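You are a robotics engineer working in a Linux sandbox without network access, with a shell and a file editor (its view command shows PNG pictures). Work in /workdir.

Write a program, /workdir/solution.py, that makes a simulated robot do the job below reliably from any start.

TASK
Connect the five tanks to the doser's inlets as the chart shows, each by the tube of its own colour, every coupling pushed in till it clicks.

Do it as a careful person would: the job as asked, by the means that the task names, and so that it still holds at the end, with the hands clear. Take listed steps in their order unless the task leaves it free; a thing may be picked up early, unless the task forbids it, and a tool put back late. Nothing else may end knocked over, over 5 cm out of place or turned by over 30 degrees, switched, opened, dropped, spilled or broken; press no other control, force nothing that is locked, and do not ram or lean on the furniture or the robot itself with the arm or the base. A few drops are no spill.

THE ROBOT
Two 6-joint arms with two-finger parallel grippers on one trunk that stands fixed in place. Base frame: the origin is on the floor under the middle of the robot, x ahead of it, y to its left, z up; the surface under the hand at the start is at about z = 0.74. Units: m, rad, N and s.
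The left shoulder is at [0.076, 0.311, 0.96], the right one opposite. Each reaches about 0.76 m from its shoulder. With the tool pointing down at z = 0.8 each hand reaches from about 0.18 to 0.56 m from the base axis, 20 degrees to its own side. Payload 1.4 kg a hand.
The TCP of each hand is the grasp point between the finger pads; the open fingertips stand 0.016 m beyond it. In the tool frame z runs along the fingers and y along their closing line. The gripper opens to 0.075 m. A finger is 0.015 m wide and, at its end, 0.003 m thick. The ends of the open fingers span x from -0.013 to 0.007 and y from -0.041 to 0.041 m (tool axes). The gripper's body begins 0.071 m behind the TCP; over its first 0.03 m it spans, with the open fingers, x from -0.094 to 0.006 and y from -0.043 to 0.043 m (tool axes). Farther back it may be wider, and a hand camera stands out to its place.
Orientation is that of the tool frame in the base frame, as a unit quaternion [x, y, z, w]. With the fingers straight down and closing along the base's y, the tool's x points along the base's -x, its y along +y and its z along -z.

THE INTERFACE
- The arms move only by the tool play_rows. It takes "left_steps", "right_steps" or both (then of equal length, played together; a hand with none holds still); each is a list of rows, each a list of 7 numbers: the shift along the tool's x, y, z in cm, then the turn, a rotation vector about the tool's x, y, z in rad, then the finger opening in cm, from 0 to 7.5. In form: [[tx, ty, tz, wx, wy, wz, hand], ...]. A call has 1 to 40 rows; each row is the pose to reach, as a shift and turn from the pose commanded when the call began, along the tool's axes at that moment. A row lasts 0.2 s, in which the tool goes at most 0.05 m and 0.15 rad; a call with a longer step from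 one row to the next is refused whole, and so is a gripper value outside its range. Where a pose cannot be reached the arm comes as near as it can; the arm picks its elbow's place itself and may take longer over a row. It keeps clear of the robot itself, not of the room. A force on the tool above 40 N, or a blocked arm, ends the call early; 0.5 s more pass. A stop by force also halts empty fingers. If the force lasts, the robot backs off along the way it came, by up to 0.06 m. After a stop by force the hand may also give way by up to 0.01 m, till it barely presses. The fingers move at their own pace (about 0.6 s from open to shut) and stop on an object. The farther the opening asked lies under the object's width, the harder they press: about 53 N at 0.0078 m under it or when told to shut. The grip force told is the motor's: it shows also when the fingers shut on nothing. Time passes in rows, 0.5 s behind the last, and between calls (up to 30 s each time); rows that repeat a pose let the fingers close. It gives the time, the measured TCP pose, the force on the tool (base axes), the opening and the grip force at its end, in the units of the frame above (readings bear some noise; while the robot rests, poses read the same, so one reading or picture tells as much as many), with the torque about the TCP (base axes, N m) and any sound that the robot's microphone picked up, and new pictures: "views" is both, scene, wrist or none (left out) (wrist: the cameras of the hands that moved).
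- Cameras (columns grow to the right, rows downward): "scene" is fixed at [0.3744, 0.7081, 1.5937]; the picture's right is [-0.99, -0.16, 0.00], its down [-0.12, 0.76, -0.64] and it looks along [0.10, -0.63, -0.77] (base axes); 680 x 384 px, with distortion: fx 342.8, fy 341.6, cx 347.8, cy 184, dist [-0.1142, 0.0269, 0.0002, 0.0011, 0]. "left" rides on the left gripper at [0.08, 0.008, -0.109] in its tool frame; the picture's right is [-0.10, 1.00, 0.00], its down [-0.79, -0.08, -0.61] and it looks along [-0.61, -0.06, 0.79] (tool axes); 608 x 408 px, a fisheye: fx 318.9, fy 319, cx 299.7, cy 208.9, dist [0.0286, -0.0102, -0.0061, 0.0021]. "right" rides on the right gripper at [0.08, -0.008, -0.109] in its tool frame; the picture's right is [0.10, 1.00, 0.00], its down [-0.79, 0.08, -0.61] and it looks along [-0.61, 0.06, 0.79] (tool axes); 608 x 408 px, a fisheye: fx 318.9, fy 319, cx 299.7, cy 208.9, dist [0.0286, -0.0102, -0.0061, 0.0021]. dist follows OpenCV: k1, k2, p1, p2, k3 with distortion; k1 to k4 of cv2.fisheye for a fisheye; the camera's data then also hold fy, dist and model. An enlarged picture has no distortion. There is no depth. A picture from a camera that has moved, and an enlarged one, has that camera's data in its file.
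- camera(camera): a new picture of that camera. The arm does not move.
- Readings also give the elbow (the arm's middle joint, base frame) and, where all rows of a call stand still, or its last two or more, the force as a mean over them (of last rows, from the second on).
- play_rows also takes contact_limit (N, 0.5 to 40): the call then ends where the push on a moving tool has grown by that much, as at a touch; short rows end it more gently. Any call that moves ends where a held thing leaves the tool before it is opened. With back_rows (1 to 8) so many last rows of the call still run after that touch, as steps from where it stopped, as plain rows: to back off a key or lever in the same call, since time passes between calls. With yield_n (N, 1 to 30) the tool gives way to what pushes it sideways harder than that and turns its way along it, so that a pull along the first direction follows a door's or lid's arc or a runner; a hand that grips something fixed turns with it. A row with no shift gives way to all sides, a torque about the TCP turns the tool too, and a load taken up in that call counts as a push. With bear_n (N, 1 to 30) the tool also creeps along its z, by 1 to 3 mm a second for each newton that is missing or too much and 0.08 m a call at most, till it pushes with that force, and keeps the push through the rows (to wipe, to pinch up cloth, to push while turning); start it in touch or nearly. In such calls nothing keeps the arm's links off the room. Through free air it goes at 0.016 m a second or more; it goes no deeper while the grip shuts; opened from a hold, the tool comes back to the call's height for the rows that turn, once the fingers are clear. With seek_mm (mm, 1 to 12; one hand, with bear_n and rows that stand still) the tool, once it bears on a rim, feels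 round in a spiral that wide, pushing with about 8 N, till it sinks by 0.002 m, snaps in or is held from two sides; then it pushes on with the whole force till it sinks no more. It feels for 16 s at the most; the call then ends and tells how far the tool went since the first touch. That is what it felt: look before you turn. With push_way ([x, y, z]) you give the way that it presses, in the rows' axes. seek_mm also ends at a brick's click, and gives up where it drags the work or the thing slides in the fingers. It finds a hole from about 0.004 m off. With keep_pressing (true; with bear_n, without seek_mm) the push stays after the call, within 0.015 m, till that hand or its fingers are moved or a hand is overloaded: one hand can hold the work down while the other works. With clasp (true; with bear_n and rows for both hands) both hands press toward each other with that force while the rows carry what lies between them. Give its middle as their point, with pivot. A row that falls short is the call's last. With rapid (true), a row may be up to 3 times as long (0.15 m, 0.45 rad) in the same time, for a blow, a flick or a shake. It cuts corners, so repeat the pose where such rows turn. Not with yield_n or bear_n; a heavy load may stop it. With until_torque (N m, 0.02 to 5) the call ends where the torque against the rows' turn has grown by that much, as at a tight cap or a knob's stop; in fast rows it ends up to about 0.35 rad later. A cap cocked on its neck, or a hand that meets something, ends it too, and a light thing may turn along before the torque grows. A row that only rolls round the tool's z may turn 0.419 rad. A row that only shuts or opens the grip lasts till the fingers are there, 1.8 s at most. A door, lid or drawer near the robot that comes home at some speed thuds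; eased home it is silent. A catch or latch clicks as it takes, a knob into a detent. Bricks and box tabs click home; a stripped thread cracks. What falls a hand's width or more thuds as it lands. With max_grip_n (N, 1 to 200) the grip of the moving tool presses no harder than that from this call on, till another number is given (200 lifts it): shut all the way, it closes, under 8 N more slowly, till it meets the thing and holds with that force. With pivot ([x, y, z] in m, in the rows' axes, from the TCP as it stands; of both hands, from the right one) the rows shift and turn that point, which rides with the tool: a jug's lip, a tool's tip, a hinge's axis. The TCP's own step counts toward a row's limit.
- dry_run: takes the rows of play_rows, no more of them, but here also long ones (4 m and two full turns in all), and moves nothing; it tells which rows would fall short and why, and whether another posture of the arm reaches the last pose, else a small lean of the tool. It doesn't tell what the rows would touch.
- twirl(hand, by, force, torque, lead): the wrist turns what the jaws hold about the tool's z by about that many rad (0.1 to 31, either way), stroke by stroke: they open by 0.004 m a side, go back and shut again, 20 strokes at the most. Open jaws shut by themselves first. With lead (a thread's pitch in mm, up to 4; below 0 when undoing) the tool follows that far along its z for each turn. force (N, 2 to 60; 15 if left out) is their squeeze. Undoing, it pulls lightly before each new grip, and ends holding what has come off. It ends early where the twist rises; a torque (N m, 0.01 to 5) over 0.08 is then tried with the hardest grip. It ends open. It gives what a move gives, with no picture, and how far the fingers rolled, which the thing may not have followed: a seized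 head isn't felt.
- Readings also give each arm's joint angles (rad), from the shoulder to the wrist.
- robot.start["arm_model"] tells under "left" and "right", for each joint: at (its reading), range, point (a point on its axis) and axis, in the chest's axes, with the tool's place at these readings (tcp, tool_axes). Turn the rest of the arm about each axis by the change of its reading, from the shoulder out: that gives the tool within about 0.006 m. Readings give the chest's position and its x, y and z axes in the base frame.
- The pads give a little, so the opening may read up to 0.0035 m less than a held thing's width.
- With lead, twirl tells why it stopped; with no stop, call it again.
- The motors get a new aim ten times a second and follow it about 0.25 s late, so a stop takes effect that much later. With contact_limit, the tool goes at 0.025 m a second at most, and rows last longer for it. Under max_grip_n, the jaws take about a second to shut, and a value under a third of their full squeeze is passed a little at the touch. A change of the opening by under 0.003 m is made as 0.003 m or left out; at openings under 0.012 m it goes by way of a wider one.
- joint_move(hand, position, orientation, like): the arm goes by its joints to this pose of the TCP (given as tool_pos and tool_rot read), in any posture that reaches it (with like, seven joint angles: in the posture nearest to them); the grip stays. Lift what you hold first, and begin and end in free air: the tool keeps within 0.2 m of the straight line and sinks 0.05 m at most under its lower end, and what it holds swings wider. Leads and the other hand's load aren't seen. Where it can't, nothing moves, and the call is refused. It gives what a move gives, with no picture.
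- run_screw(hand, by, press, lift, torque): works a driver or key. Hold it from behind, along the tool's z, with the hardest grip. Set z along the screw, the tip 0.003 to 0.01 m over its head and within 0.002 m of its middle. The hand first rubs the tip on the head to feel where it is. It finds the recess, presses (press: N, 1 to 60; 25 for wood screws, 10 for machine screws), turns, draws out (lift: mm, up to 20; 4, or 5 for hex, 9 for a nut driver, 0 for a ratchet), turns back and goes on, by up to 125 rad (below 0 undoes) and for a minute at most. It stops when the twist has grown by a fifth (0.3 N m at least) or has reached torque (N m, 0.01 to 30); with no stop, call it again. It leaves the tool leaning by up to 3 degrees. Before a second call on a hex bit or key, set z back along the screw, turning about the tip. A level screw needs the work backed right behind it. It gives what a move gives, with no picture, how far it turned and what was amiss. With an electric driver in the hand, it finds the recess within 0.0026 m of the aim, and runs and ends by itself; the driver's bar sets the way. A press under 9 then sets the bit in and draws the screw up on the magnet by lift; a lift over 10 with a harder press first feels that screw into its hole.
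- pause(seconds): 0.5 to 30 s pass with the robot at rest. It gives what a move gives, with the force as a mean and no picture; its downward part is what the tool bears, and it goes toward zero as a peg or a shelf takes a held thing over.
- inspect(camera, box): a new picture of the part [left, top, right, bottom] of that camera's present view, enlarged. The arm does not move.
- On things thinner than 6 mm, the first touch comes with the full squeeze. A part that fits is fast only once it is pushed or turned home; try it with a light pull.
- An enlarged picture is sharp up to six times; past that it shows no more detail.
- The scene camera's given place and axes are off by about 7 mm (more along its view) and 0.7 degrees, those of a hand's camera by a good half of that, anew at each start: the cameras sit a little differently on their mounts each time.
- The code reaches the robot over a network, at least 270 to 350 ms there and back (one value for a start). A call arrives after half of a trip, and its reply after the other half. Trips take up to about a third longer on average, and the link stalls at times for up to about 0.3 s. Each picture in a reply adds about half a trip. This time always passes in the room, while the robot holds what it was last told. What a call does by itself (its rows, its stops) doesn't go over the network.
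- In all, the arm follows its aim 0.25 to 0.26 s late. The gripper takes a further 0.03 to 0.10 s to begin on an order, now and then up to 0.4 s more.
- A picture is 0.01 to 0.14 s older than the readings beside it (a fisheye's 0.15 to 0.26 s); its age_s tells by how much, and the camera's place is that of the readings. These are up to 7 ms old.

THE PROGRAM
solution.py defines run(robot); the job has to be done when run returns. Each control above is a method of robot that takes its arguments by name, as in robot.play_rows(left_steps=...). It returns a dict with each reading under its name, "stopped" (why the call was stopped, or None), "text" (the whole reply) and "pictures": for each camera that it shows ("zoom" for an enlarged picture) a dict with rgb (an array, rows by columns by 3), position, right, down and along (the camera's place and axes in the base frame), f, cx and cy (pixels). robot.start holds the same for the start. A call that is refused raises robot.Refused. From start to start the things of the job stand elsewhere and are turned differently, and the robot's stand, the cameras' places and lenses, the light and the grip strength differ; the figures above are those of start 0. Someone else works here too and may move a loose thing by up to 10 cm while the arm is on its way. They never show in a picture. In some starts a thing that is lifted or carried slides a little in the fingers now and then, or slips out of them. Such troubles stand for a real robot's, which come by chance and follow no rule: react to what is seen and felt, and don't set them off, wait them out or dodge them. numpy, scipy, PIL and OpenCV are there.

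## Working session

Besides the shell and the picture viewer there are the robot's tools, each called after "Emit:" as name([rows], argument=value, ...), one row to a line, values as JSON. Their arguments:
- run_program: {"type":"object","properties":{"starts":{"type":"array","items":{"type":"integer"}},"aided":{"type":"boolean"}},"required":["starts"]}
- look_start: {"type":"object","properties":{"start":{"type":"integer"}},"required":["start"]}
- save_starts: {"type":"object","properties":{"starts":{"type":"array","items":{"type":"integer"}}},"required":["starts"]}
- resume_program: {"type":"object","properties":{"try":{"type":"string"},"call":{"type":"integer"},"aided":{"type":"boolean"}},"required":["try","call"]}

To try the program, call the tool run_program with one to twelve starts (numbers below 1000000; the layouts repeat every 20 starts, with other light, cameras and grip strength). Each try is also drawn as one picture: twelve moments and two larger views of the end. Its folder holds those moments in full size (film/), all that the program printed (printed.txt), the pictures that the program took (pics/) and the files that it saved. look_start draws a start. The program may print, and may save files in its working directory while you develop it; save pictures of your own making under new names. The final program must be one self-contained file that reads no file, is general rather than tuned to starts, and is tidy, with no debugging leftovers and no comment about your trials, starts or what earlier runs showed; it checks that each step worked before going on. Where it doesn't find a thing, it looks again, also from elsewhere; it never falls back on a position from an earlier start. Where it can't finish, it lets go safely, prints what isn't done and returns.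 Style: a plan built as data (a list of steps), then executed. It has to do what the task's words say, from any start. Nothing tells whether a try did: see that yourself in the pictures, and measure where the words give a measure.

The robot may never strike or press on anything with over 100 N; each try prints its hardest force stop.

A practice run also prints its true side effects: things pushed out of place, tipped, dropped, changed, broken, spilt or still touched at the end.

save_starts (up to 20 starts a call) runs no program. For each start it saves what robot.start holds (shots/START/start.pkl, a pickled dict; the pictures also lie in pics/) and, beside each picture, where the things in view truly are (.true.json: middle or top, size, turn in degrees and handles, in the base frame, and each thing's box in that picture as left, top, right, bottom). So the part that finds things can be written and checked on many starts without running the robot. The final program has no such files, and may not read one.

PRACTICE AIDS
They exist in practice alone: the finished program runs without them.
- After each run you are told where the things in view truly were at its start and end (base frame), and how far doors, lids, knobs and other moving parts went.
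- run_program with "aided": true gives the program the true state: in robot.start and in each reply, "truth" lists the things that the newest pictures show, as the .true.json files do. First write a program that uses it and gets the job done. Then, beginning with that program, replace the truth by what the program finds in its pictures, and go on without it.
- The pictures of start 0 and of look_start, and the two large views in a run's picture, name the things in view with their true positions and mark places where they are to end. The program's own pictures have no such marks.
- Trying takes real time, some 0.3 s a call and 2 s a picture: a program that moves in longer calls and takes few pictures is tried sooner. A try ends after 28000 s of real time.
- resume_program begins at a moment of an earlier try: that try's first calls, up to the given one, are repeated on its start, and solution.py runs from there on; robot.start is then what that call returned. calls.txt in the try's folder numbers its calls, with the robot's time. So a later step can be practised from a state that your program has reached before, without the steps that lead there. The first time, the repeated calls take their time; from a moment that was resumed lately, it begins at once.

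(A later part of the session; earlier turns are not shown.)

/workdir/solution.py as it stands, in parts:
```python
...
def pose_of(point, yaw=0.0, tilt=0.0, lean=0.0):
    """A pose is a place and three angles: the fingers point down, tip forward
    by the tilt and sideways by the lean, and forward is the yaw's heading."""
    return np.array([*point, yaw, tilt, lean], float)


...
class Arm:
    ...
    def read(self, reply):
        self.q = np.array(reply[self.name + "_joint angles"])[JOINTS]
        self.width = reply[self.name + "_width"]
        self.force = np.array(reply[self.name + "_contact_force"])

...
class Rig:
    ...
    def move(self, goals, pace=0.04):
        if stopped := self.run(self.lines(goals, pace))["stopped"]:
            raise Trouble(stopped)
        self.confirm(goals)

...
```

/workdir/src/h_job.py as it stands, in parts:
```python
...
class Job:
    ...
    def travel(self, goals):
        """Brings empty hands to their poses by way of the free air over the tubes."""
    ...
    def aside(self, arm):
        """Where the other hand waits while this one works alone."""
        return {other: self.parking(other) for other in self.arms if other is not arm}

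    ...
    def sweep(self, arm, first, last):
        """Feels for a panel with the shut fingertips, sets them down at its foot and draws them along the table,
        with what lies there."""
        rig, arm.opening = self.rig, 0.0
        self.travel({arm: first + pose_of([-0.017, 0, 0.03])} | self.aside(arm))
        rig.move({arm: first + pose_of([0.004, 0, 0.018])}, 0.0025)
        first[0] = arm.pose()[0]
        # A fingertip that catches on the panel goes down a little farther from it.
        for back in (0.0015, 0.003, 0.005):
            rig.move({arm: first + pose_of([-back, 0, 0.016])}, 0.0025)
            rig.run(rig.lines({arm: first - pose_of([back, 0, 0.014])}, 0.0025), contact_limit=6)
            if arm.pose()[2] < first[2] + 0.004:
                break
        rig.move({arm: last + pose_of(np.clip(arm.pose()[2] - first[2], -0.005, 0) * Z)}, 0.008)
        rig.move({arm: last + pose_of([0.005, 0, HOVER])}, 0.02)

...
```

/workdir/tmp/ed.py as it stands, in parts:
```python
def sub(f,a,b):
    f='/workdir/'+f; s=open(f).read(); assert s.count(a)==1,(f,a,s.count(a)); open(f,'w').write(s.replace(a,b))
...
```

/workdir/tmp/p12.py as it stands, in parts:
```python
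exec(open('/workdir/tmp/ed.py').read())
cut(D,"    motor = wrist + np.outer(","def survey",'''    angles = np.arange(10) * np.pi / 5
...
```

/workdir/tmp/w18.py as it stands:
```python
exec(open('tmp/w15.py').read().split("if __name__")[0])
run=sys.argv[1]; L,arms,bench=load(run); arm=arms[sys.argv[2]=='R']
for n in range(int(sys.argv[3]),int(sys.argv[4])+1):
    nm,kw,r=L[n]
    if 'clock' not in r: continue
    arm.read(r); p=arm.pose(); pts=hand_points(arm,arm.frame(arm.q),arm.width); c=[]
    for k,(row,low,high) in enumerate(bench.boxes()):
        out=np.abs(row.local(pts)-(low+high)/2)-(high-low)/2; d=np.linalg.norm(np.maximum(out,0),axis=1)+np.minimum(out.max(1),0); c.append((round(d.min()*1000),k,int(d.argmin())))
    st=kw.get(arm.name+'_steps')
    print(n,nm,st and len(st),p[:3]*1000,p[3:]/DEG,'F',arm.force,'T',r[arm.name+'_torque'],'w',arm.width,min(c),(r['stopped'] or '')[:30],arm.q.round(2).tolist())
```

Emit:
run_program(starts=[227,241,223,234,239,210,211,213,216,217])

```text
start 227: the program ran to its end; ended at 1278 s after 816 calls; force stops 2, the hardest at 40 N; side effects: none; picture: runs/044_start227/film.png
truly, at the start (base frame, m): green tube middle [0.375, -0.032, 0.744]; green coupling middle [0.425, 0.256, 0.747], turned -13.0 degrees; green coupling middle [0.339, -0.323, 0.747], turned -8.0 degrees; yellow tube middle [0.436, 0.035, 0.743]; yellow coupling middle [0.446, 0.328, 0.747], turned -2.0 degrees; yellow coupling middle [0.429, -0.257, 0.747], turned -1.0 degrees; blue tube middle [0.266, 0.025, 0.743]; blue coupling middle [0.259, 0.318, 0.747], turned 1.0 degrees; blue coupling middle [0.272, -0.268, 0.747], turned 1.0 degrees; red tube middle [0.4, 0.169, 0.744]; red coupling middle [0.46, 0.456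, 0.747], turned -11.0 degrees; red coupling middle [0.337, -0.117, 0.747], turned -17.0 degrees; purple tube middle [0.322, 0.07, 0.743]; purple coupling middle [0.34, 0.363, 0.747], turned -3.0 degrees; purple coupling middle [0.306, -0.222, 0.747], turned -3.0 degrees
truly, at the end (base frame, m): green tube middle [0.327, 0.126, 0.772]; green coupling middle [0.444, 0.319, 0.79], turned 90.0 degrees; green coupling middle [0.444, -0.065, 0.79], turned -88.0 degrees; yellow tube middle [0.309, 0.12, 0.76]; yellow coupling middle [0.444, 0.267, 0.79], turned -90.0 degrees; yellow coupling middle [0.444, -0.015, 0.79], turned 90.0 degrees; blue tube middle [0.324, 0.025, 0.766]; blue coupling middle [0.444, 0.215, 0.79], turned -90.0 degrees; blue coupling middle [0.444, -0.165, 0.79], turned 90.0 degrees; red tube middle [0.324, -0.024, 0.765]; red coupling middle [0.444, 0.163, 0.79], turned -90.0 degrees; red coupling middle [0.444, -0.215, 0.79], turned 90.0 degrees; purple tube middle [0.301, 0.001, 0.762]; purple coupling middle [0.444, 0.111, 0.79], turned -90.0 degrees; purple coupling middle [0.444, -0.115, 0.79], turned 90.0 degrees
5 816 [28 sweep: stopped in row 9 (left hand): the force on the tool passed i] Wl Wl sr sy sy sg sg y P P r P P b P P g P P p P P

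start 241: the program ran to its end; ended at 1303 s after 762 calls; force stops 1, the hardest at 40 N; side effects: none; picture: runs/044_start241/film.png
truly, at the start (base frame, m): green tube middle [0.412, 0.091, 0.75]; green coupling middle [0.446, 0.379, 0.747], turned -174.0 degrees; green coupling middle [0.337, -0.192, 0.747], turned 162.0 degrees; yellow tube middle [0.387, 0.153, 0.744]; yellow coupling middle [0.38, 0.441, 0.752], turned -11.0 degrees; yellow coupling middle [0.406, -0.138, 0.747], turned 0.0 degrees; blue tube middle [0.275, 0.147, 0.743]; blue coupling middle [0.276, 0.441, 0.747], turned 0.0 degrees; blue coupling middle [0.274, -0.146, 0.747], turned 0.0 degrees; red tube middle [0.409, 0.236, 0.744]; red coupling middle [0.431, 0.528, 0.748], turned -10.0 degrees; red coupling middle [0.418, -0.057, 0.747], turned 5.0 degrees; purple tube middle [0.388, 0.318, 0.744]; purple coupling middle [0.373, 0.61, 0.748], turned 1.0 degrees; purple coupling middle [0.436, 0.032, 0.748], turned 20.0 degrees; filter column middle [0.338, -0.629, 0.782], turned -180.0 degrees
truly, at the end (base frame, m): green tube middle [0.326, 0.278, 0.765]; green coupling middle [0.444, 0.469, 0.79], turned -90.0 degrees; green coupling middle [0.444, 0.085, 0.79], turned 90.0 degrees; yellow tube middle [0.308, 0.271, 0.763]; yellow coupling middle [0.444, 0.417, 0.79], turned -90.0 degrees; yellow coupling middle [0.444, 0.135, 0.79], turned 91.0 degrees; blue tube middle [0.322, 0.174, 0.769]; blue coupling middle [0.444, 0.365, 0.79], turned -89.0 degrees; blue coupling middle [0.444, -0.015, 0.79], turned 91.0 degrees; red tube middle [0.324, 0.125, 0.768]; red coupling middle [0.444, 0.313, 0.79], turned -89.0 degrees; red coupling middle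 [0.444, -0.065, 0.79], turned 90.0 degrees; purple tube middle [0.303, 0.152, 0.759]; purple coupling middle [0.444, 0.261, 0.79], turned -90.0 degrees; purple coupling middle [0.444, 0.035, 0.79], turned 90.0 degrees; filter column middle [0.338, -0.629, 0.782], turned -180.0 degrees
5 762 Wl sy Wr sy sy sr sg sp p P P g P P y P P r P P b P P

start 223: the program ran to its end; ended at 1265 s after 803 calls; force stops 0; side effects: none; picture: runs/044_start223/film.png
truly, at the start (base frame, m): green tube middle [0.411, -0.051, 0.744]; green coupling middle [0.373, 0.239, 0.747], turned 3.0 degrees; green coupling middle [0.434, -0.34, 0.747], turned -4.0 degrees; yellow tube middle [0.488, 0.04, 0.746]; yellow coupling middle [0.477, 0.332, 0.748], turned 6.0 degrees; yellow coupling middle [0.482, -0.253, 0.748], turned -2.0 degrees; blue tube middle [0.32, 0.04, 0.743]; blue coupling middle [0.318, 0.333, 0.747], turned 0.0 degrees; blue coupling middle [0.322, -0.253, 0.747], turned 0.0 degrees; red tube middle [0.491, 0.164, 0.745]; red coupling middle [0.502, 0.456, 0.748], turned -3.0 degrees; red coupling middle [0.47, -0.127, 0.748], turned -8.0 degrees; purple tube middle [0.424, 0.038, 0.743]; purple coupling middle [0.446, 0.328, 0.747], turned 1.0 degrees; purple coupling middle [0.38, -0.25, 0.747], turned -7.0 degrees; filter column middle [0.388, -0.779, 0.782], turned -180.0 degrees
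truly, at the end (base frame, m): green tube middle [0.375, 0.127, 0.767]; green coupling middle [0.494, 0.319, 0.79], turned -89.0 degrees; green coupling middle [0.494, -0.065, 0.79], turned 90.0 degrees; yellow tube middle [0.359, 0.122, 0.76]; yellow coupling middle [0.494, 0.267, 0.79], turned -90.0 degrees; yellow coupling middle [0.494, -0.015, 0.79], turned 90.0 degrees; blue tube middle [0.375, 0.025, 0.762]; blue coupling middle [0.494, 0.215, 0.79], turned -90.0 degrees; blue coupling middle [0.494, -0.165, 0.79], turned 90.0 degrees; red tube middle [0.376, -0.024, 0.769]; red coupling middle [0.494, 0.163, 0.79], turned 90.0 degrees; red coupling middle [0.494, -0.215, 0.79], turned -90.0 degrees; purple tube middle [0.351, 0.001, 0.762]; purple coupling middle [0.494, 0.111, 0.79], turned -91.0 degrees; purple coupling middle [0.494, -0.115, 0.79], turned 90.0 degrees
5 803 Wr sy sr Wl sp sg b P P sp y P P sr r P P g P P p P P

start 234: the program ran to its end; ended at 1293 s after 795 calls; force stops 0; side effects: none; picture: runs/044_start234/film.png
truly, at the start (base frame, m): green tube middle [0.429, -0.082, 0.744]; green coupling middle [0.487, 0.205, 0.748], turned -15.0 degrees; green coupling middle [0.381, -0.371, 0.748], turned -9.0 degrees; yellow tube middle [0.479, 0.057, 0.743]; yellow coupling middle [0.473, 0.35, 0.747], turned 3.0 degrees; yellow coupling middle [0.482, -0.236, 0.747], turned 1.0 degrees; blue tube middle [0.379, -0.001, 0.744]; blue coupling middle [0.406, 0.289, 0.747], turned -1.0 degrees; blue coupling middle [0.358, -0.292, 0.747], turned 6.0 degrees; red tube middle [0.397, 0.06, 0.743]; red coupling middle [0.392, 0.353, 0.747], turned 0.0 degrees; red coupling middle [0.415, -0.233, 0.748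], turned 4.0 degrees; purple tube middle [0.46, 0.142, 0.743]; purple coupling middle [0.458, 0.435, 0.747], turned 0.0 degrees; purple coupling middle [0.464, -0.151, 0.747], turned 1.0 degrees; filter column middle [0.388, -0.779, 0.782], turned -180.0 degrees
truly, at the end (base frame, m): green tube middle [0.376, 0.126, 0.771]; green coupling middle [0.494, 0.319, 0.79], turned 91.0 degrees; green coupling middle [0.494, -0.065, 0.79], turned -89.0 degrees; yellow tube middle [0.358, 0.124, 0.762]; yellow coupling middle [0.494, 0.267, 0.79], turned -90.0 degrees; yellow coupling middle [0.494, -0.015, 0.79], turned 91.0 degrees; blue tube middle [0.377, 0.025, 0.769]; blue coupling middle [0.494, 0.215, 0.79], turned 90.0 degrees; blue coupling middle [0.494, -0.165, 0.79], turned -90.0 degrees; red tube middle [0.372, -0.024, 0.769]; red coupling middle [0.494, 0.163, 0.79], turned -90.0 degrees; red coupling middle [0.494, -0.215, 0.79], turned 91.0 degrees; purple tube middle [0.353, 0.0, 0.759]; purple coupling middle [0.494, 0.111, 0.79], turned -90.0 degrees; purple coupling middle [0.494, -0.115, 0.79], turned 90.0 degrees
5 795 Wl Wr sg sr sg sb sr sp p P P b P P y P P g P P r P P

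start 239: the program ran to its end; ended at 926 s after 578 calls; force stops 0; side effects: none; picture: runs/044_start239/film.png
truly, at the start (base frame, m): green tube middle [0.397, 0.088, 0.743]; green coupling middle [0.393, 0.381, 0.747], turned 1.0 degrees; green coupling middle [0.401, -0.205, 0.747], turned 1.0 degrees; yellow tube middle [0.462, 0.073, 0.744]; yellow coupling middle [0.47, 0.363, 0.748], turned -7.0 degrees; yellow coupling middle [0.462, -0.219, 0.747], turned 2.0 degrees; blue tube middle [0.323, 0.133, 0.743]; blue coupling middle [0.323, 0.426, 0.747], turned 0.0 degrees; blue coupling middle [0.323, -0.16, 0.747], turned 0.0 degrees; red tube middle [0.468, 0.195, 0.743]; red coupling middle [0.455, 0.487, 0.747], turned -5.0 degrees; red coupling middle [0.485, -0.096, 0.747], turned 1.0 degrees; purple tube middle [0.364, 0.18, 0.743]; purple coupling middle [0.363, 0.473, 0.747], turned 0.0 degrees; purple coupling middle [0.366, -0.113, 0.747], turned 0.0 degrees; filter column middle [0.388, -0.679, 0.782], turned -180.0 degrees
truly, at the end (base frame, m): green tube middle [0.374, 0.228, 0.77]; green coupling middle [0.494, 0.419, 0.79], turned -90.0 degrees; green coupling middle [0.494, 0.035, 0.79], turned 91.0 degrees; yellow tube middle [0.358, 0.223, 0.761]; yellow coupling middle [0.494, 0.367, 0.79], turned -90.0 degrees; yellow coupling middle [0.494, 0.085, 0.79], turned 90.0 degrees; blue tube middle [0.374, 0.124, 0.769]; blue coupling middle [0.494, 0.315, 0.79], turned -90.0 degrees; blue coupling middle [0.494, -0.065, 0.79], turned 90.0 degrees; red tube middle [0.374, 0.077, 0.768]; red coupling middle [0.494, 0.263, 0.79], turned -90.0 degrees; red coupling middle [0.494, -0.115, 0.79], turned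 90.0 degrees; purple tube middle [0.352, 0.099, 0.759]; purple coupling middle [0.494, 0.211, 0.79], turned -90.0 degrees; purple coupling middle [0.494, -0.015, 0.79], turned 90.0 degrees; filter column middle [0.388, -0.679, 0.782], turned -180.0 degrees
5 578 Wr sg sr p P P y P P r P P b P P g P P

start 210: the program ran to its end; ended at 827 s after 531 calls; force stops 0; side effects: none; picture: runs/044_start210/film.png
truly, at the start (base frame, m): green tube middle [0.349, 0.027, 0.743]; green coupling middle [0.343, 0.32, 0.747], turned 1.0 degrees; green coupling middle [0.356, -0.266, 0.747], turned 1.0 degrees; yellow tube middle [0.423, 0.031, 0.743]; yellow coupling middle [0.423, 0.324, 0.747], turned 0.0 degrees; yellow coupling middle [0.424, -0.262, 0.747], turned 0.0 degrees; blue tube middle [0.288, 0.096, 0.743]; blue coupling middle [0.274, 0.389, 0.747], turned 3.0 degrees; blue coupling middle [0.302, -0.197, 0.747], turned 3.0 degrees; red tube middle [0.39, 0.125, 0.743]; red coupling middle [0.364, 0.417, 0.747], turned 5.0 degrees; red coupling middle [0.414, -0.167, 0.747], turned 4.0 degrees; purple tube middle [0.313, 0.226, 0.743]; purple coupling middle [0.317, 0.519, 0.747], turned -1.0 degrees; purple coupling middle [0.311, -0.067, 0.747], turned -1.0 degrees; filter column middle [0.338, -0.679, 0.782], turned -180.0 degrees
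truly, at the end (base frame, m): green tube middle [0.324, 0.227, 0.77]; green coupling middle [0.444, 0.419, 0.79], turned -89.0 degrees; green coupling middle [0.444, 0.035, 0.79], turned 91.0 degrees; yellow tube middle [0.308, 0.222, 0.76]; yellow coupling middle [0.444, 0.367, 0.79], turned -90.0 degrees; yellow coupling middle [0.444, 0.085, 0.79], turned 91.0 degrees; blue tube middle [0.324, 0.125, 0.764]; blue coupling middle [0.444, 0.315, 0.79], turned -90.0 degrees; blue coupling middle [0.444, -0.065, 0.79], turned 90.0 degrees; red tube middle [0.323, 0.078, 0.769]; red coupling middle [0.444, 0.263, 0.79], turned -90.0 degrees; red coupling middle [0.444, -0.115, 0.79], turned 90.0 degrees; purple tube middle [0.302, 0.095, 0.761]; purple coupling middle [0.444, 0.211, 0.79], turned -90.0 degrees; purple coupling middle [0.444, -0.015, 0.79], turned 90.0 degrees; filter column middle [0.338, -0.679, 0.782], turned -180.0 degrees
5 531 sg y P P b P P p P P r P P g P P

start 211: the program ran to its end; ended at 964 s after 564 calls; force stops 1, the hardest at 40 N; side effects: none; picture: runs/044_start211/film.png
truly, at the start (base frame, m): green tube middle [0.337, 0.151, 0.743]; green coupling middle [0.326, 0.444, 0.747], turned 1.0 degrees; green coupling middle [0.341, -0.141, 0.747], turned -1.0 degrees; yellow tube middle [0.411, 0.108, 0.743]; yellow coupling middle [0.394, 0.399, 0.747], turned -2.0 degrees; yellow coupling middle [0.444, -0.183, 0.747], turned 6.0 degrees; blue tube middle [0.265, 0.165, 0.743]; blue coupling middle [0.259, 0.458, 0.747], turned 1.0 degrees; blue coupling middle [0.269, -0.128, 0.747], turned 1.0 degrees; red tube middle [0.427, 0.23, 0.744]; red coupling middle [0.413, 0.522, 0.747], turned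 4.0 degrees; red coupling middle [0.405, -0.061, 0.748], turned -14.0 degrees; purple tube middle [0.336, 0.217, 0.744]; purple coupling middle [0.347, 0.504, 0.747], turned 15.0 degrees; purple coupling middle [0.3, -0.07, 0.747], turned 2.0 degrees; filter column middle [0.338, -0.629, 0.782], turned -180.0 degrees
truly, at the end (base frame, m): green tube middle [0.324, 0.277, 0.768]; green coupling middle [0.444, 0.469, 0.79], turned -89.0 degrees; green coupling middle [0.444, 0.085, 0.79], turned 91.0 degrees; yellow tube middle [0.308, 0.273, 0.761]; yellow coupling middle [0.444, 0.417, 0.79], turned -90.0 degrees; yellow coupling middle [0.444, 0.135, 0.79], turned 91.0 degrees; blue tube middle [0.323, 0.174, 0.768]; blue coupling middle [0.444, 0.365, 0.79], turned -89.0 degrees; blue coupling middle [0.444, -0.015, 0.79], turned 90.0 degrees; red tube middle [0.323, 0.127, 0.766]; red coupling middle [0.444, 0.313, 0.79], turned -89.0 degrees; red coupling middle [0.444, -0.065, 0.79], turned 90.0 degrees; purple tube middle [0.302, 0.148, 0.759]; purple coupling middle [0.444, 0.261, 0.79], turned -90.0 degrees; purple coupling middle [0.444, 0.035, 0.79], turned 90.0 degrees; filter column middle [0.338, -0.629, 0.782], turned -180.0 degrees
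5 564 p P P sr r P P y P P b P P g P P

start 213: the program ran to its end; ended at 979 s after 612 calls; force stops 3, the hardest at 40 N; side effects: none; picture: runs/044_start213/film.png
truly, at the start (base frame, m): green tube middle [0.398, -0.051, 0.745]; green coupling middle [0.416, 0.241, 0.748], turned 3.0 degrees; green coupling middle [0.369, -0.342, 0.747], turned -2.0 degrees; yellow tube middle [0.481, -0.065, 0.743]; yellow coupling middle [0.465, 0.228, 0.747], turned 3.0 degrees; yellow coupling middle [0.497, -0.358, 0.747], turned 3.0 degrees; blue tube middle [0.323, -0.003, 0.743]; blue coupling middle [0.331, 0.29, 0.747], turned -2.0 degrees; blue coupling middle [0.314, -0.296, 0.747], turned -2.0 degrees; red tube middle [0.423, 0.086, 0.743]; red coupling middle [0.436, 0.379, 0.747], turned -2.0 degrees; red coupling middle [0.41, -0.206, 0.747], turned -2.0 degrees; purple tube middle [0.375, 0.125, 0.743]; purple coupling middle [0.395, 0.417, 0.747], turned -2.0 degrees; purple coupling middle [0.368, -0.167, 0.747], turned 1.0 degrees
truly, at the end (base frame, m): green tube middle [0.375, 0.127, 0.767]; green coupling middle [0.494, 0.319, 0.79], turned -90.0 degrees; green coupling middle [0.494, -0.065, 0.79], turned 90.0 degrees; yellow tube middle [0.358, 0.121, 0.76]; yellow coupling middle [0.494, 0.267, 0.79], turned -90.0 degrees; yellow coupling middle [0.494, -0.015, 0.79], turned 90.0 degrees; blue tube middle [0.374, 0.027, 0.764]; blue coupling middle [0.494, 0.215, 0.79], turned -90.0 degrees; blue coupling middle [0.494, -0.165, 0.79], turned 89.0 degrees; red tube middle [0.372, -0.023, 0.769]; red coupling middle [0.494, 0.163, 0.79], turned -90.0 degrees; red coupling middle [0.494, -0.215, 0.79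], turned 90.0 degrees; purple tube middle [0.351, -0.003, 0.762]; purple coupling middle [0.494, 0.111, 0.79], turned -90.0 degrees; purple coupling middle [0.494, -0.115, 0.79], turned 91.0 degrees
5 612 sy sy sg y P P b P P g P P p P P r P P

start 216: the program ran to its end; ended at 974 s after 593 calls; force stops 1, the hardest at 40 N; side effects: none; picture: runs/044_start216/film.png
truly, at the start (base frame, m): green tube middle [0.393, 0.114, 0.743]; green coupling middle [0.379, 0.406, 0.747], turned 3.0 degrees; green coupling middle [0.407, -0.179, 0.747], turned 3.0 degrees; yellow tube middle [0.488, 0.041, 0.743]; yellow coupling middle [0.482, 0.333, 0.747], turned 6.0 degrees; yellow coupling middle [0.48, -0.252, 0.747], turned -1.0 degrees; blue tube middle [0.343, 0.071, 0.743]; blue coupling middle [0.324, 0.364, 0.747], turned 4.0 degrees; blue coupling middle [0.361, -0.221, 0.747], turned 4.0 degrees; red tube middle [0.443, 0.26, 0.743]; red coupling middle [0.463, 0.553, 0.747], turned -2.0 degrees; red coupling middle [0.417, -0.032, 0.747], turned -3.0 degrees; purple tube middle [0.365, 0.262, 0.743]; purple coupling middle [0.363, 0.555, 0.747], turned 0.0 degrees; purple coupling middle [0.368, -0.031, 0.747], turned 0.0 degrees; filter column middle [0.388, -0.679, 0.782], turned -180.0 degrees
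truly, at the end (base frame, m): green tube middle [0.376, 0.227, 0.764]; green coupling middle [0.494, 0.419, 0.79], turned -90.0 degrees; green coupling middle [0.494, 0.035, 0.79], turned 90.0 degrees; yellow tube middle [0.358, 0.225, 0.759]; yellow coupling middle [0.494, 0.367, 0.79], turned -90.0 degrees; yellow coupling middle [0.494, 0.085, 0.79], turned 90.0 degrees; blue tube middle [0.373, 0.126, 0.77]; blue coupling middle [0.494, 0.315, 0.79], turned -90.0 degrees; blue coupling middle [0.494, -0.065, 0.79], turned 91.0 degrees; red tube middle [0.376, 0.075, 0.762]; red coupling middle [0.494, 0.263, 0.79], turned -90.0 degrees; red coupling middle [0.494, -0.115, 0.79], turned 90.0 degrees; purple tube middle [0.352, 0.097, 0.761]; purple coupling middle [0.494, 0.211, 0.79], turned -90.0 degrees; purple coupling middle [0.494, -0.015, 0.79], turned 91.0 degrees; filter column middle [0.388, -0.679, 0.782], turned -180.0 degrees
5 593 sy sb sp y P P g P P r P P p P P b P P

start 217: the program ran to its end; ended at 916 s after 578 calls; force stops 0; side effects: none; picture: runs/044_start217/film.png
truly, at the start (base frame, m): green tube middle [0.344, -0.029, 0.743]; green coupling middle [0.324, 0.263, 0.747], turned 1.0 degrees; green coupling middle [0.358, -0.321, 0.747], turned 4.0 degrees; yellow tube middle [0.41, 0.035, 0.743]; yellow coupling middle [0.4, 0.328, 0.747], turned 3.0 degrees; yellow coupling middle [0.422, -0.258, 0.747], turned 2.0 degrees; blue tube middle [0.277, 0.06, 0.743]; blue coupling middle [0.265, 0.353, 0.747], turned 2.0 degrees; blue coupling middle [0.288, -0.232, 0.747], turned 2.0 degrees; red tube middle [0.382, 0.078, 0.744]; red coupling middle [0.355, 0.369, 0.747], turned 4.0 degrees;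 red coupling middle [0.377, -0.213, 0.747], turned -5.0 degrees; purple tube middle [0.368, 0.205, 0.744]; purple coupling middle [0.409, 0.495, 0.747], turned -4.0 degrees; purple coupling middle [0.304, -0.081, 0.748], turned -15.0 degrees; filter column middle [0.338, -0.729, 0.782], turned -180.0 degrees
truly, at the end (base frame, m): green tube middle [0.324, 0.177, 0.768]; green coupling middle [0.444, 0.369, 0.79], turned -89.0 degrees; green coupling middle [0.444, -0.015, 0.79], turned 90.0 degrees; yellow tube middle [0.308, 0.172, 0.76]; yellow coupling middle [0.444, 0.317, 0.79], turned -90.0 degrees; yellow coupling middle [0.444, 0.035, 0.79], turned 90.0 degrees; blue tube middle [0.324, 0.075, 0.767]; blue coupling middle [0.444, 0.265, 0.79], turned -90.0 degrees; blue coupling middle [0.444, -0.115, 0.79], turned 90.0 degrees; red tube middle [0.324, 0.028, 0.766]; red coupling middle [0.444, 0.213, 0.79], turned -90.0 degrees; red coupling middle [0.444, -0.165, 0.79], turned 90.0 degrees; purple tube middle [0.302, 0.049, 0.759]; purple coupling middle [0.444, 0.161, 0.79], turned -90.0 degrees; purple coupling middle [0.444, -0.065, 0.79], turned 90.0 degrees; filter column middle [0.338, -0.729, 0.782], turned -180.0 degrees
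5 578 sr sg p P P r P P y P P b P P g P P
```

```bash
cd /workdir; python tmp/w18.py 044_start227 L 26 28;  python tmp/w18.py 044_start227 L 45 84 | grep -v "w 0.07"; grep -H "passed its limit" runs/044*/dev.txt | grep '!!' | cut -c1-150; python tmp/w18.py 044_start241 L 26 36; grep -E "^\[[0-9]+\] \[array" runs/044_start227/dev.txt runs/044_start241/dev.txt
```

```text
26 play_rows 19 [354.5 298.6 879.3] [ 90.   -0.2 -32.8] F [ 1.3 -0.2 -1.1] T [0.01, 0.01, -0.02] w 0.0 (99, 1, 2)  [-0.19, -0.25, 2.62, 0.18, 1.46, 1.36]
27 play_rows 4 [425.3 298.4 785.1] [ 89.8   0.3 -32.8] F [-1.5  0.6  1.3] T [-0.01, 0.03, 0.0] w 0.0 (16, 0, 2)  [-0.14, 0.37, 2.49, -0.31, 1.5, 1.41]
28 play_rows 9 [433.2 299.  770.6] [ 89.9  -0.2 -30.8] F [-0.8 -0.7 -0.3] T [0.02, 0.03, 0.0] w 0.0 (9, 0, 2) stopped in row 9 (left hand):  [-0.14, 0.45, 2.43, -0.29, 1.5, 1.41]
45 play_rows 19 [354.8 295.8 880.2] [ 89.8  -0.  -32.8] F [ 2.4 -0.8 -0.2] T [0.03, 0.04, -0.01] w 0.0 (99, 1, 2)  [-0.18, -0.25, 2.62, 0.19, 1.47, 1.37]
46 play_rows 4 [426.1 297.  786.3] [ 89.9   0.4 -33.2] F [-1.2 -0.2  0.7] T [0.02, 0.04, 0.0] w 0.0 (16, 0, 2)  [-0.13, 0.37, 2.5, -0.32, 1.5, 1.42]
47 play_rows 9 [439.6 296.5 773.8] [ 89.9  -0.3 -32.2] F [-2.8 -0.6  1.4] T [0.07, -0.03, 0.02] w 0.0 (2, 0, 2)  [-0.13, 0.45, 2.42, -0.31, 1.5, 1.42]
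48 play_rows 5 [435.6 297.1 770.3] [ 89.9  -0.1 -32.6] F [ 2.   0.9 -0.3] T [-0.01, 0.02, 0.01] w 0.0 (6, 0, 2)  [-0.13, 0.46, 2.45, -0.35, 1.5, 1.42]
49 play_rows 14 [438.2 296.4 761.4] [ 90.   -0.  -33.6] F [-1.3 -0.6  1.1] T [0.02, -0.02, 0.01] w 0.0 (3, 0, 2) stopped in row 8 (left hand):  [-0.13, 0.51, 2.45, -0.42, 1.5, 1.42]
50 play_rows 4 [434.8 297.  768.8] [ 90.2   0.  -32.4] F [ 0.3  0.3 -1.7] T [-0.01, -0.06, 0.01] w 0.0 (7, 0, 2)  [-0.13, 0.46, 2.45, -0.35, 1.5, 1.42]
51 joint_move None [435.  296.7 769.3] [ 90.2  -0.1 -32.4] F [ 0.5  0.  -0.3] T [-0.05, -0.01, -0.01] w 0.0 (7, 0, 2)  [-0.13, 0.46, 2.45, -0.35, 1.5, 1.42]
52 play_rows 14 [437.8 297.4 761.3] [ 90.2  -0.1 -33.3] F [-0.6 -0.6  0.3] T [0.02, 0.0, 0.0] w 0.0 (4, 0, 2) stopped in row 8 (left hand):  [-0.13, 0.51, 2.45, -0.41, 1.5, 1.42]
53 play_rows 5 [432.8 296.  769.7] [ 90.1   0.1 -32.6] F [ 0.7 -0.3 -1.4] T [-0.04, -0.06, -0.02] w 0.0 (9, 0, 2)  [-0.13, 0.46, 2.46, -0.36, 1.5, 1.42]
54 joint_move None [432.8 296.7 769.7] [ 90.2   0.1 -32.6] F [ 0.3  1.5 -0.4] T [0.04, -0.02, 0.03] w 0.0 (9, 0, 2)  [-0.13, 0.46, 2.46, -0.36, 1.5, 1.42]
55 play_rows 13 [434.4 295.8 761. ] [ 90.1  -0.4 -33.4] F [-1.   0.5  3. ] T [0.02, 0.01, 0.04] w 0.0 (7, 0, 2) stopped in row 8 (left hand):  [-0.13, 0.5, 2.47, -0.42, 1.49, 1.42]
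56 play_rows 10 [417.7 297.4 761.5] [ 90.4  -0.2 -23.2] F [0.8 0.1 0.2] T [0.02, -0.07, -0.01] w 0.0 (21, 1, 253)  [-0.13, 0.46, 2.38, -0.11, 1.52, 1.42]
57 joint_move None [417.3 297.4 761.3] [ 90.4  -0.2 -23.1] F [ 1.6 -0.3  0.5] T [0.04, 0.0, 0.0] w 0.0 (21, 1, 253)  [-0.13, 0.46, 2.38, -0.11, 1.52, 1.42]
58 play_rows 3 [410.6 296.3 805.1] [ 90.1  -0.3 -21. ] F [-0.5 -0.4 -1.4] T [-0.01, -0.03, 0.02] w 0.0 (34, 0, 2)  [-0.13, 0.29, 2.34, 0.14, 1.52, 1.41]
60 play_rows 3 [394.6 296.5 899.3] [ 90.2  -0.1 -21. ] F [ 0.5  0.5 -1. ] T [0.01, -0.05, -0.01] w 0.0 (62, 1, 2)  [-0.13, -0.01, 2.22, 0.55, 1.52, 1.41]
74 play_rows 19 [354.  298.4 879.9] [ 90.    0.1 -32.9] F [0.8 0.2 0. ] T [0.01, 0.05, -0.01] w 0.0 (100, 0, 2)  [-0.19, -0.25, 2.62, 0.19, 1.47, 1.37]
75 play_rows 4 [425.7 298.1 785.5] [ 89.9   0.2 -33.2] F [-1.4  0.2  1.4] T [-0.01, 0.04, -0.04] w 0.0 (16, 0, 2)  [-0.14, 0.37, 2.5, -0.32, 1.5, 1.41]
76 play_rows 9 [439.2 298.5 772.8] [ 89.9  -0.  -32.1] F [-6.   1.8  5.3] T [0.04, 0.0, -0.01] w 0.0 (3, 0, 2)  [-0.14, 0.46, 2.42, -0.31, 1.5, 1.41]
77 play_rows 5 [437.8 298.9 772.4] [ 89.9   0.  -32.9] F [-0.1 -0.2 -1. ] T [0.0, 0.02, 0.01] w 0.0 (4, 0, 2)  [-0.14, 0.46, 2.44, -0.34, 1.5, 1.41]
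78 play_rows 14 [437.6 298.8 759.6] [ 89.9   0.2 -33.7] F [ 0.8 -0.1  0.8] T [-0.02, 0.01, -0.01] w 0.0 (4, 0, 2) stopped in row 9 (left hand):  [-0.14, 0.52, 2.46, -0.43, 1.5, 1.41]
79 play_rows 5 [434.8 297.7 767.9] [ 89.9  -0.1 -32.3] F [-0.1  0.  -0.3] T [0.01, -0.02, 0.01] w 0.0 (7, 0, 2)  [-0.14, 0.47, 2.45, -0.35, 1.5, 1.41]
80 joint_move None [436.6 299.5 770.8] [ 90.1  -0.  -32.7] F [ 1.6 -0.3 -0.1] T [0.0, 0.04, 0.01] w 0.0 (5, 0, 2)  [-0.14, 0.46, 2.44, -0.35, 1.5, 1.41]
81 play_rows 14 [436.7 298.7 768.7] [ 89.9   0.  -33. ] F [ 0.6  0.3 -1.4] T [-0.06, 0.01, -0.01] w 0.0 (5, 0, 2) stopped in row 4 (left hand):  [-0.14, 0.47, 2.45, -0.36, 1.5, 1.41]
82 play_rows 2 [432.5 297.8 771.6] [ 89.9  -0.1 -32.9] F [-0.1  0.9 -0.4] T [0.01, -0.02, 0.0] w 0.0 (9, 0, 2)  [-0.14, 0.45, 2.47, -0.36, 1.49, 1.41]
83 joint_move None [432.6 298.2 771.5] [ 89.9   0.  -32.9] F [ 0.1  0.  -0.6] T [0.0, 0.0, 0.01] w 0.0 (9, 0, 2)  [-0.14, 0.45, 2.47, -0.36, 1.5, 1.41]
84 play_rows 13 [435.7 296.7 762. ] [ 89.7  -0.2 -33.9] F [0.1 0.4 0.4] T [-0.01, 0.01, -0.01] w 0.0 (6, 0, 2) stopped in row 8 (left hand):  [-0.14, 0.5, 2.47, -0.43, 1.49, 1.41]
runs/044_start211/dev.txt:[449] !! ['heard: snap', 'stopped in row 9 (right hand): the force on the tool passed its limit at 40 N (the readings are fr
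runs/044_start213/dev.txt:[314] !! ['heard: snap', 'stopped in row 9 (right hand): the force on the tool passed its limit at 40 N (the readings are fr
runs/044_start213/dev.txt:[474] !! ['heard: snap', 'stopped in row 9 (right hand): the force on the tool passed its limit at 40 N (the readings are fr
runs/044_start213/dev.txt:[569] !! ['heard: snap', 'stopped in row 9 (left hand): the force on the tool passed its limit at 40 N (the readings are fro
runs/044_start216/dev.txt:[204] !! ['heard: snap', 'stopped in row 11 (left hand): the force on the tool passed its limit at 40 N (the readings are fr
runs/044_start227/dev.txt:[28] !! ['stopped in row 9 (left hand): the force on the tool passed its limit at 40 N (the readings are from after the stop
runs/044_start227/dev.txt:[694] !! ['heard: snap', 'stopped in row 9 (right hand): the force on the tool passed its limit at 40 N (the readings are fr
runs/044_start241/dev.txt:[518] !! ['heard: snap', 'stopped in row 9 (left hand): the force on the tool passed its limit at 40 N (the readings are fro
26 play_rows 19 [355.2 297.1 879.4] [ 90.2  -0.1 -32.9] F [0.  0.4 0.3] T [-0.03, 0.06, -0.06] w 0.0 (100, 0, 14)  [-0.21, -0.23, 2.61, 0.2, 1.45, 1.5]
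27 play_rows 4 [427.2 296.2 787.4] [ 89.6   0.3 -33.3] F [-2.2  0.1  0.7] T [0.02, 0.03, -0.06] w 0.0 (16, 0, 2)  [-0.16, 0.37, 2.48, -0.29, 1.48, 1.53]
28 play_rows 9 [440.3 295.5 773.2] [ 90.   -0.6 -31.5] F [-8.3  1.2  7.9] T [0.0, 0.01, 0.01] w 0.0 (3, 0, 2)  [-0.16, 0.46, 2.4, -0.26, 1.47, 1.54]
29 play_rows 5 [438.7 296.7 771.5] [ 90.   -0.4 -32.8] F [-0.1 -0.3 -1.1] T [-0.02, 0.03, 0.0] w 0.0 (5, 0, 2)  [-0.16, 0.47, 2.42, -0.32, 1.47, 1.54]
30 play_rows 14 [439.2 296.3 756.4] [ 89.9  -0.3 -33.7] F [-1.6  0.2  1.3] T [0.02, 0.01, 0.01] w 0.0 (4, 0, 2) stopped in row 10 (left hand): [-0.16, 0.54, 2.44, -0.41, 1.47, 1.54]
31 play_rows 10 [415.3 298.  757. ] [ 90.4   0.2 -21.3] F [ 0.9  0.9 -0.9] T [-0.04, -0.06, 0.0] w 0.0 (14, 1, 253)  [-0.15, 0.48, 2.34, -0.04, 1.51, 1.54]
32 joint_move None [415.2 297.9 757. ] [ 90.2   0.2 -21.3] F [ 0.2 -0.7 -0.2] T [-0.06, -0.04, 0.02] w 0.0 (14, 1, 253)  [-0.15, 0.48, 2.34, -0.04, 1.51, 1.53]
33 play_rows 3 [417.8 297.7 805.5] [ 90.2   0.1 -20.9] F [-0.8  0.6 -0.1] T [-0.01, -0.04, -0.02] w 0.0 (28, 0, 14)  [-0.15, 0.32, 2.29, 0.18, 1.51, 1.54]
35 play_rows 3 [394.5 298.6 897.6] [ 90.4  -0.  -20.8] F [-0.1  0.  -1.2] T [0.01, -0.04, 0.03] w 0.0 (63, 1, 14)  [-0.17, 0.01, 2.21, 0.56, 1.5, 1.52]
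36 play_rows 17 [317.  529.3 969.9] [ 0.2 -1.9  0.2] F [ 0.4  0.2 -0.4] T [0.0, 0.0, 0.03] w 0.075 (128, 1, 75)  [-0.65, 0.44, 1.32, 1.41, 1.58, -0.54]
runs/044_start227/dev.txt:[15] [array([454.5, 218. , 790.1,   0.4]), array([ 456. , -113.2,  789.8,   -0.1])]
runs/044_start241/dev.txt:[15] [array([455.4, 364.7, 790.1,   0. ]), array([455.2,  34. , 789.7,  -0.3])]
```

```bash
cd /workdir; cat > tmp/p1.py <<'EOF'
exec(open('/workdir/tmp/ed.py').read())
sub('src/h_job.py','''        self.travel({arm: first + pose_of([-0.017, 0, 0.03])} | self.aside(arm))
        rig.move({arm: first + pose_of([0.004, 0, 0.018])}, 0.0025)
''','''        self.travel({arm: first + pose_of([-0.017, 0, 0.021])} | self.aside(arm))
        rig.move({arm: first + pose_of([0, 0, 0.021])}, 0.002)
''')
sub('src/h_job.py','''rig.move({arm: first + pose_of([-back, 0, 0.016])}, 0.0025)''','''rig.move({arm: first + pose_of([-back, 0, 0.018])}, 0.0025)''')
EOF
python tmp/p1.py; ./mk.sh; rm -rf tmp/src_045; cp -r src tmp/src_045; wc -l solution.py; grep -n "open(\|pickle\|import os\|print(" solution.py; grep -n "#" solution.py | grep -v "# ---" | cut -c1-150 | sed -n 28,70p
```

```text
built
1771 solution.py
1694:        print("Not done:", ", ".join(f"the {colour} tube at the {kind}" for colour in COLOURS for kind in PITCH
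1767:            print(f"Setback in {name}: {trouble}.")
1771:    print("All five tubes are connected.")
99:# Where the right hand looks at the chart from: how far before the face, y from the middle of the bench, and z.
102:# Where both hands look at the table from, the next entry after each setback: how far before the face, and shifts in y.
111:# In the tool frame, the way that a sleeve held for plugging points.
330:        self.give = 0.002  # how far behind the face a touching stem seems to be
519:        # A stop sets the commanded pose of both hands back to the measured one.
807:        self.breaks = breaks  # each colour that hides this tube, and where it begins and ends to do so
840:        # A crossing that a loop has come to hide is still there.
888:            # At its edges a crossing tube blends with this one into the colour between theirs.
962:    # Reflections wash the colour out toward the edges, so at first a part of its strength counts as all of it.
1051:    # A label behind the sleeve can mislead the first guess.
1109:    reach: float = 0.0  # from the sleeve's middle along the tube
1110:    flipped: bool = False  # the hand faces the tube's middle
1115:    stem: tuple = None  # once seen in the hand: the stem's tip in the tool frame, and the tilt that holds it level
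1159:    # An end inside a loop is pushed out from behind; taken up from there, the tube would wind round the loop.
1170:        # Leaning fingers stay higher the wider they are open; next to its sleeve a tube is raised enough for that.
1278:    # The price of taking the tube of each row before that of each column.
1280:    # A tube on the brink of the table might be pushed off while another is handled.
1288:    # An end that a loop would shut in can be shifted before that, unless a tube lies against it till then.
1331:        # The far end may or may not follow.
1434:                # The gripper cannot change its opening by less than this.
1484:        # A fingertip that catches on the panel goes down a little farther from it.
1606:        # If the two looks at the stem differ, it has slid or a reflection has misled one of them.
1765:        # A fit raises ValueError on a picture that shows too little.
```

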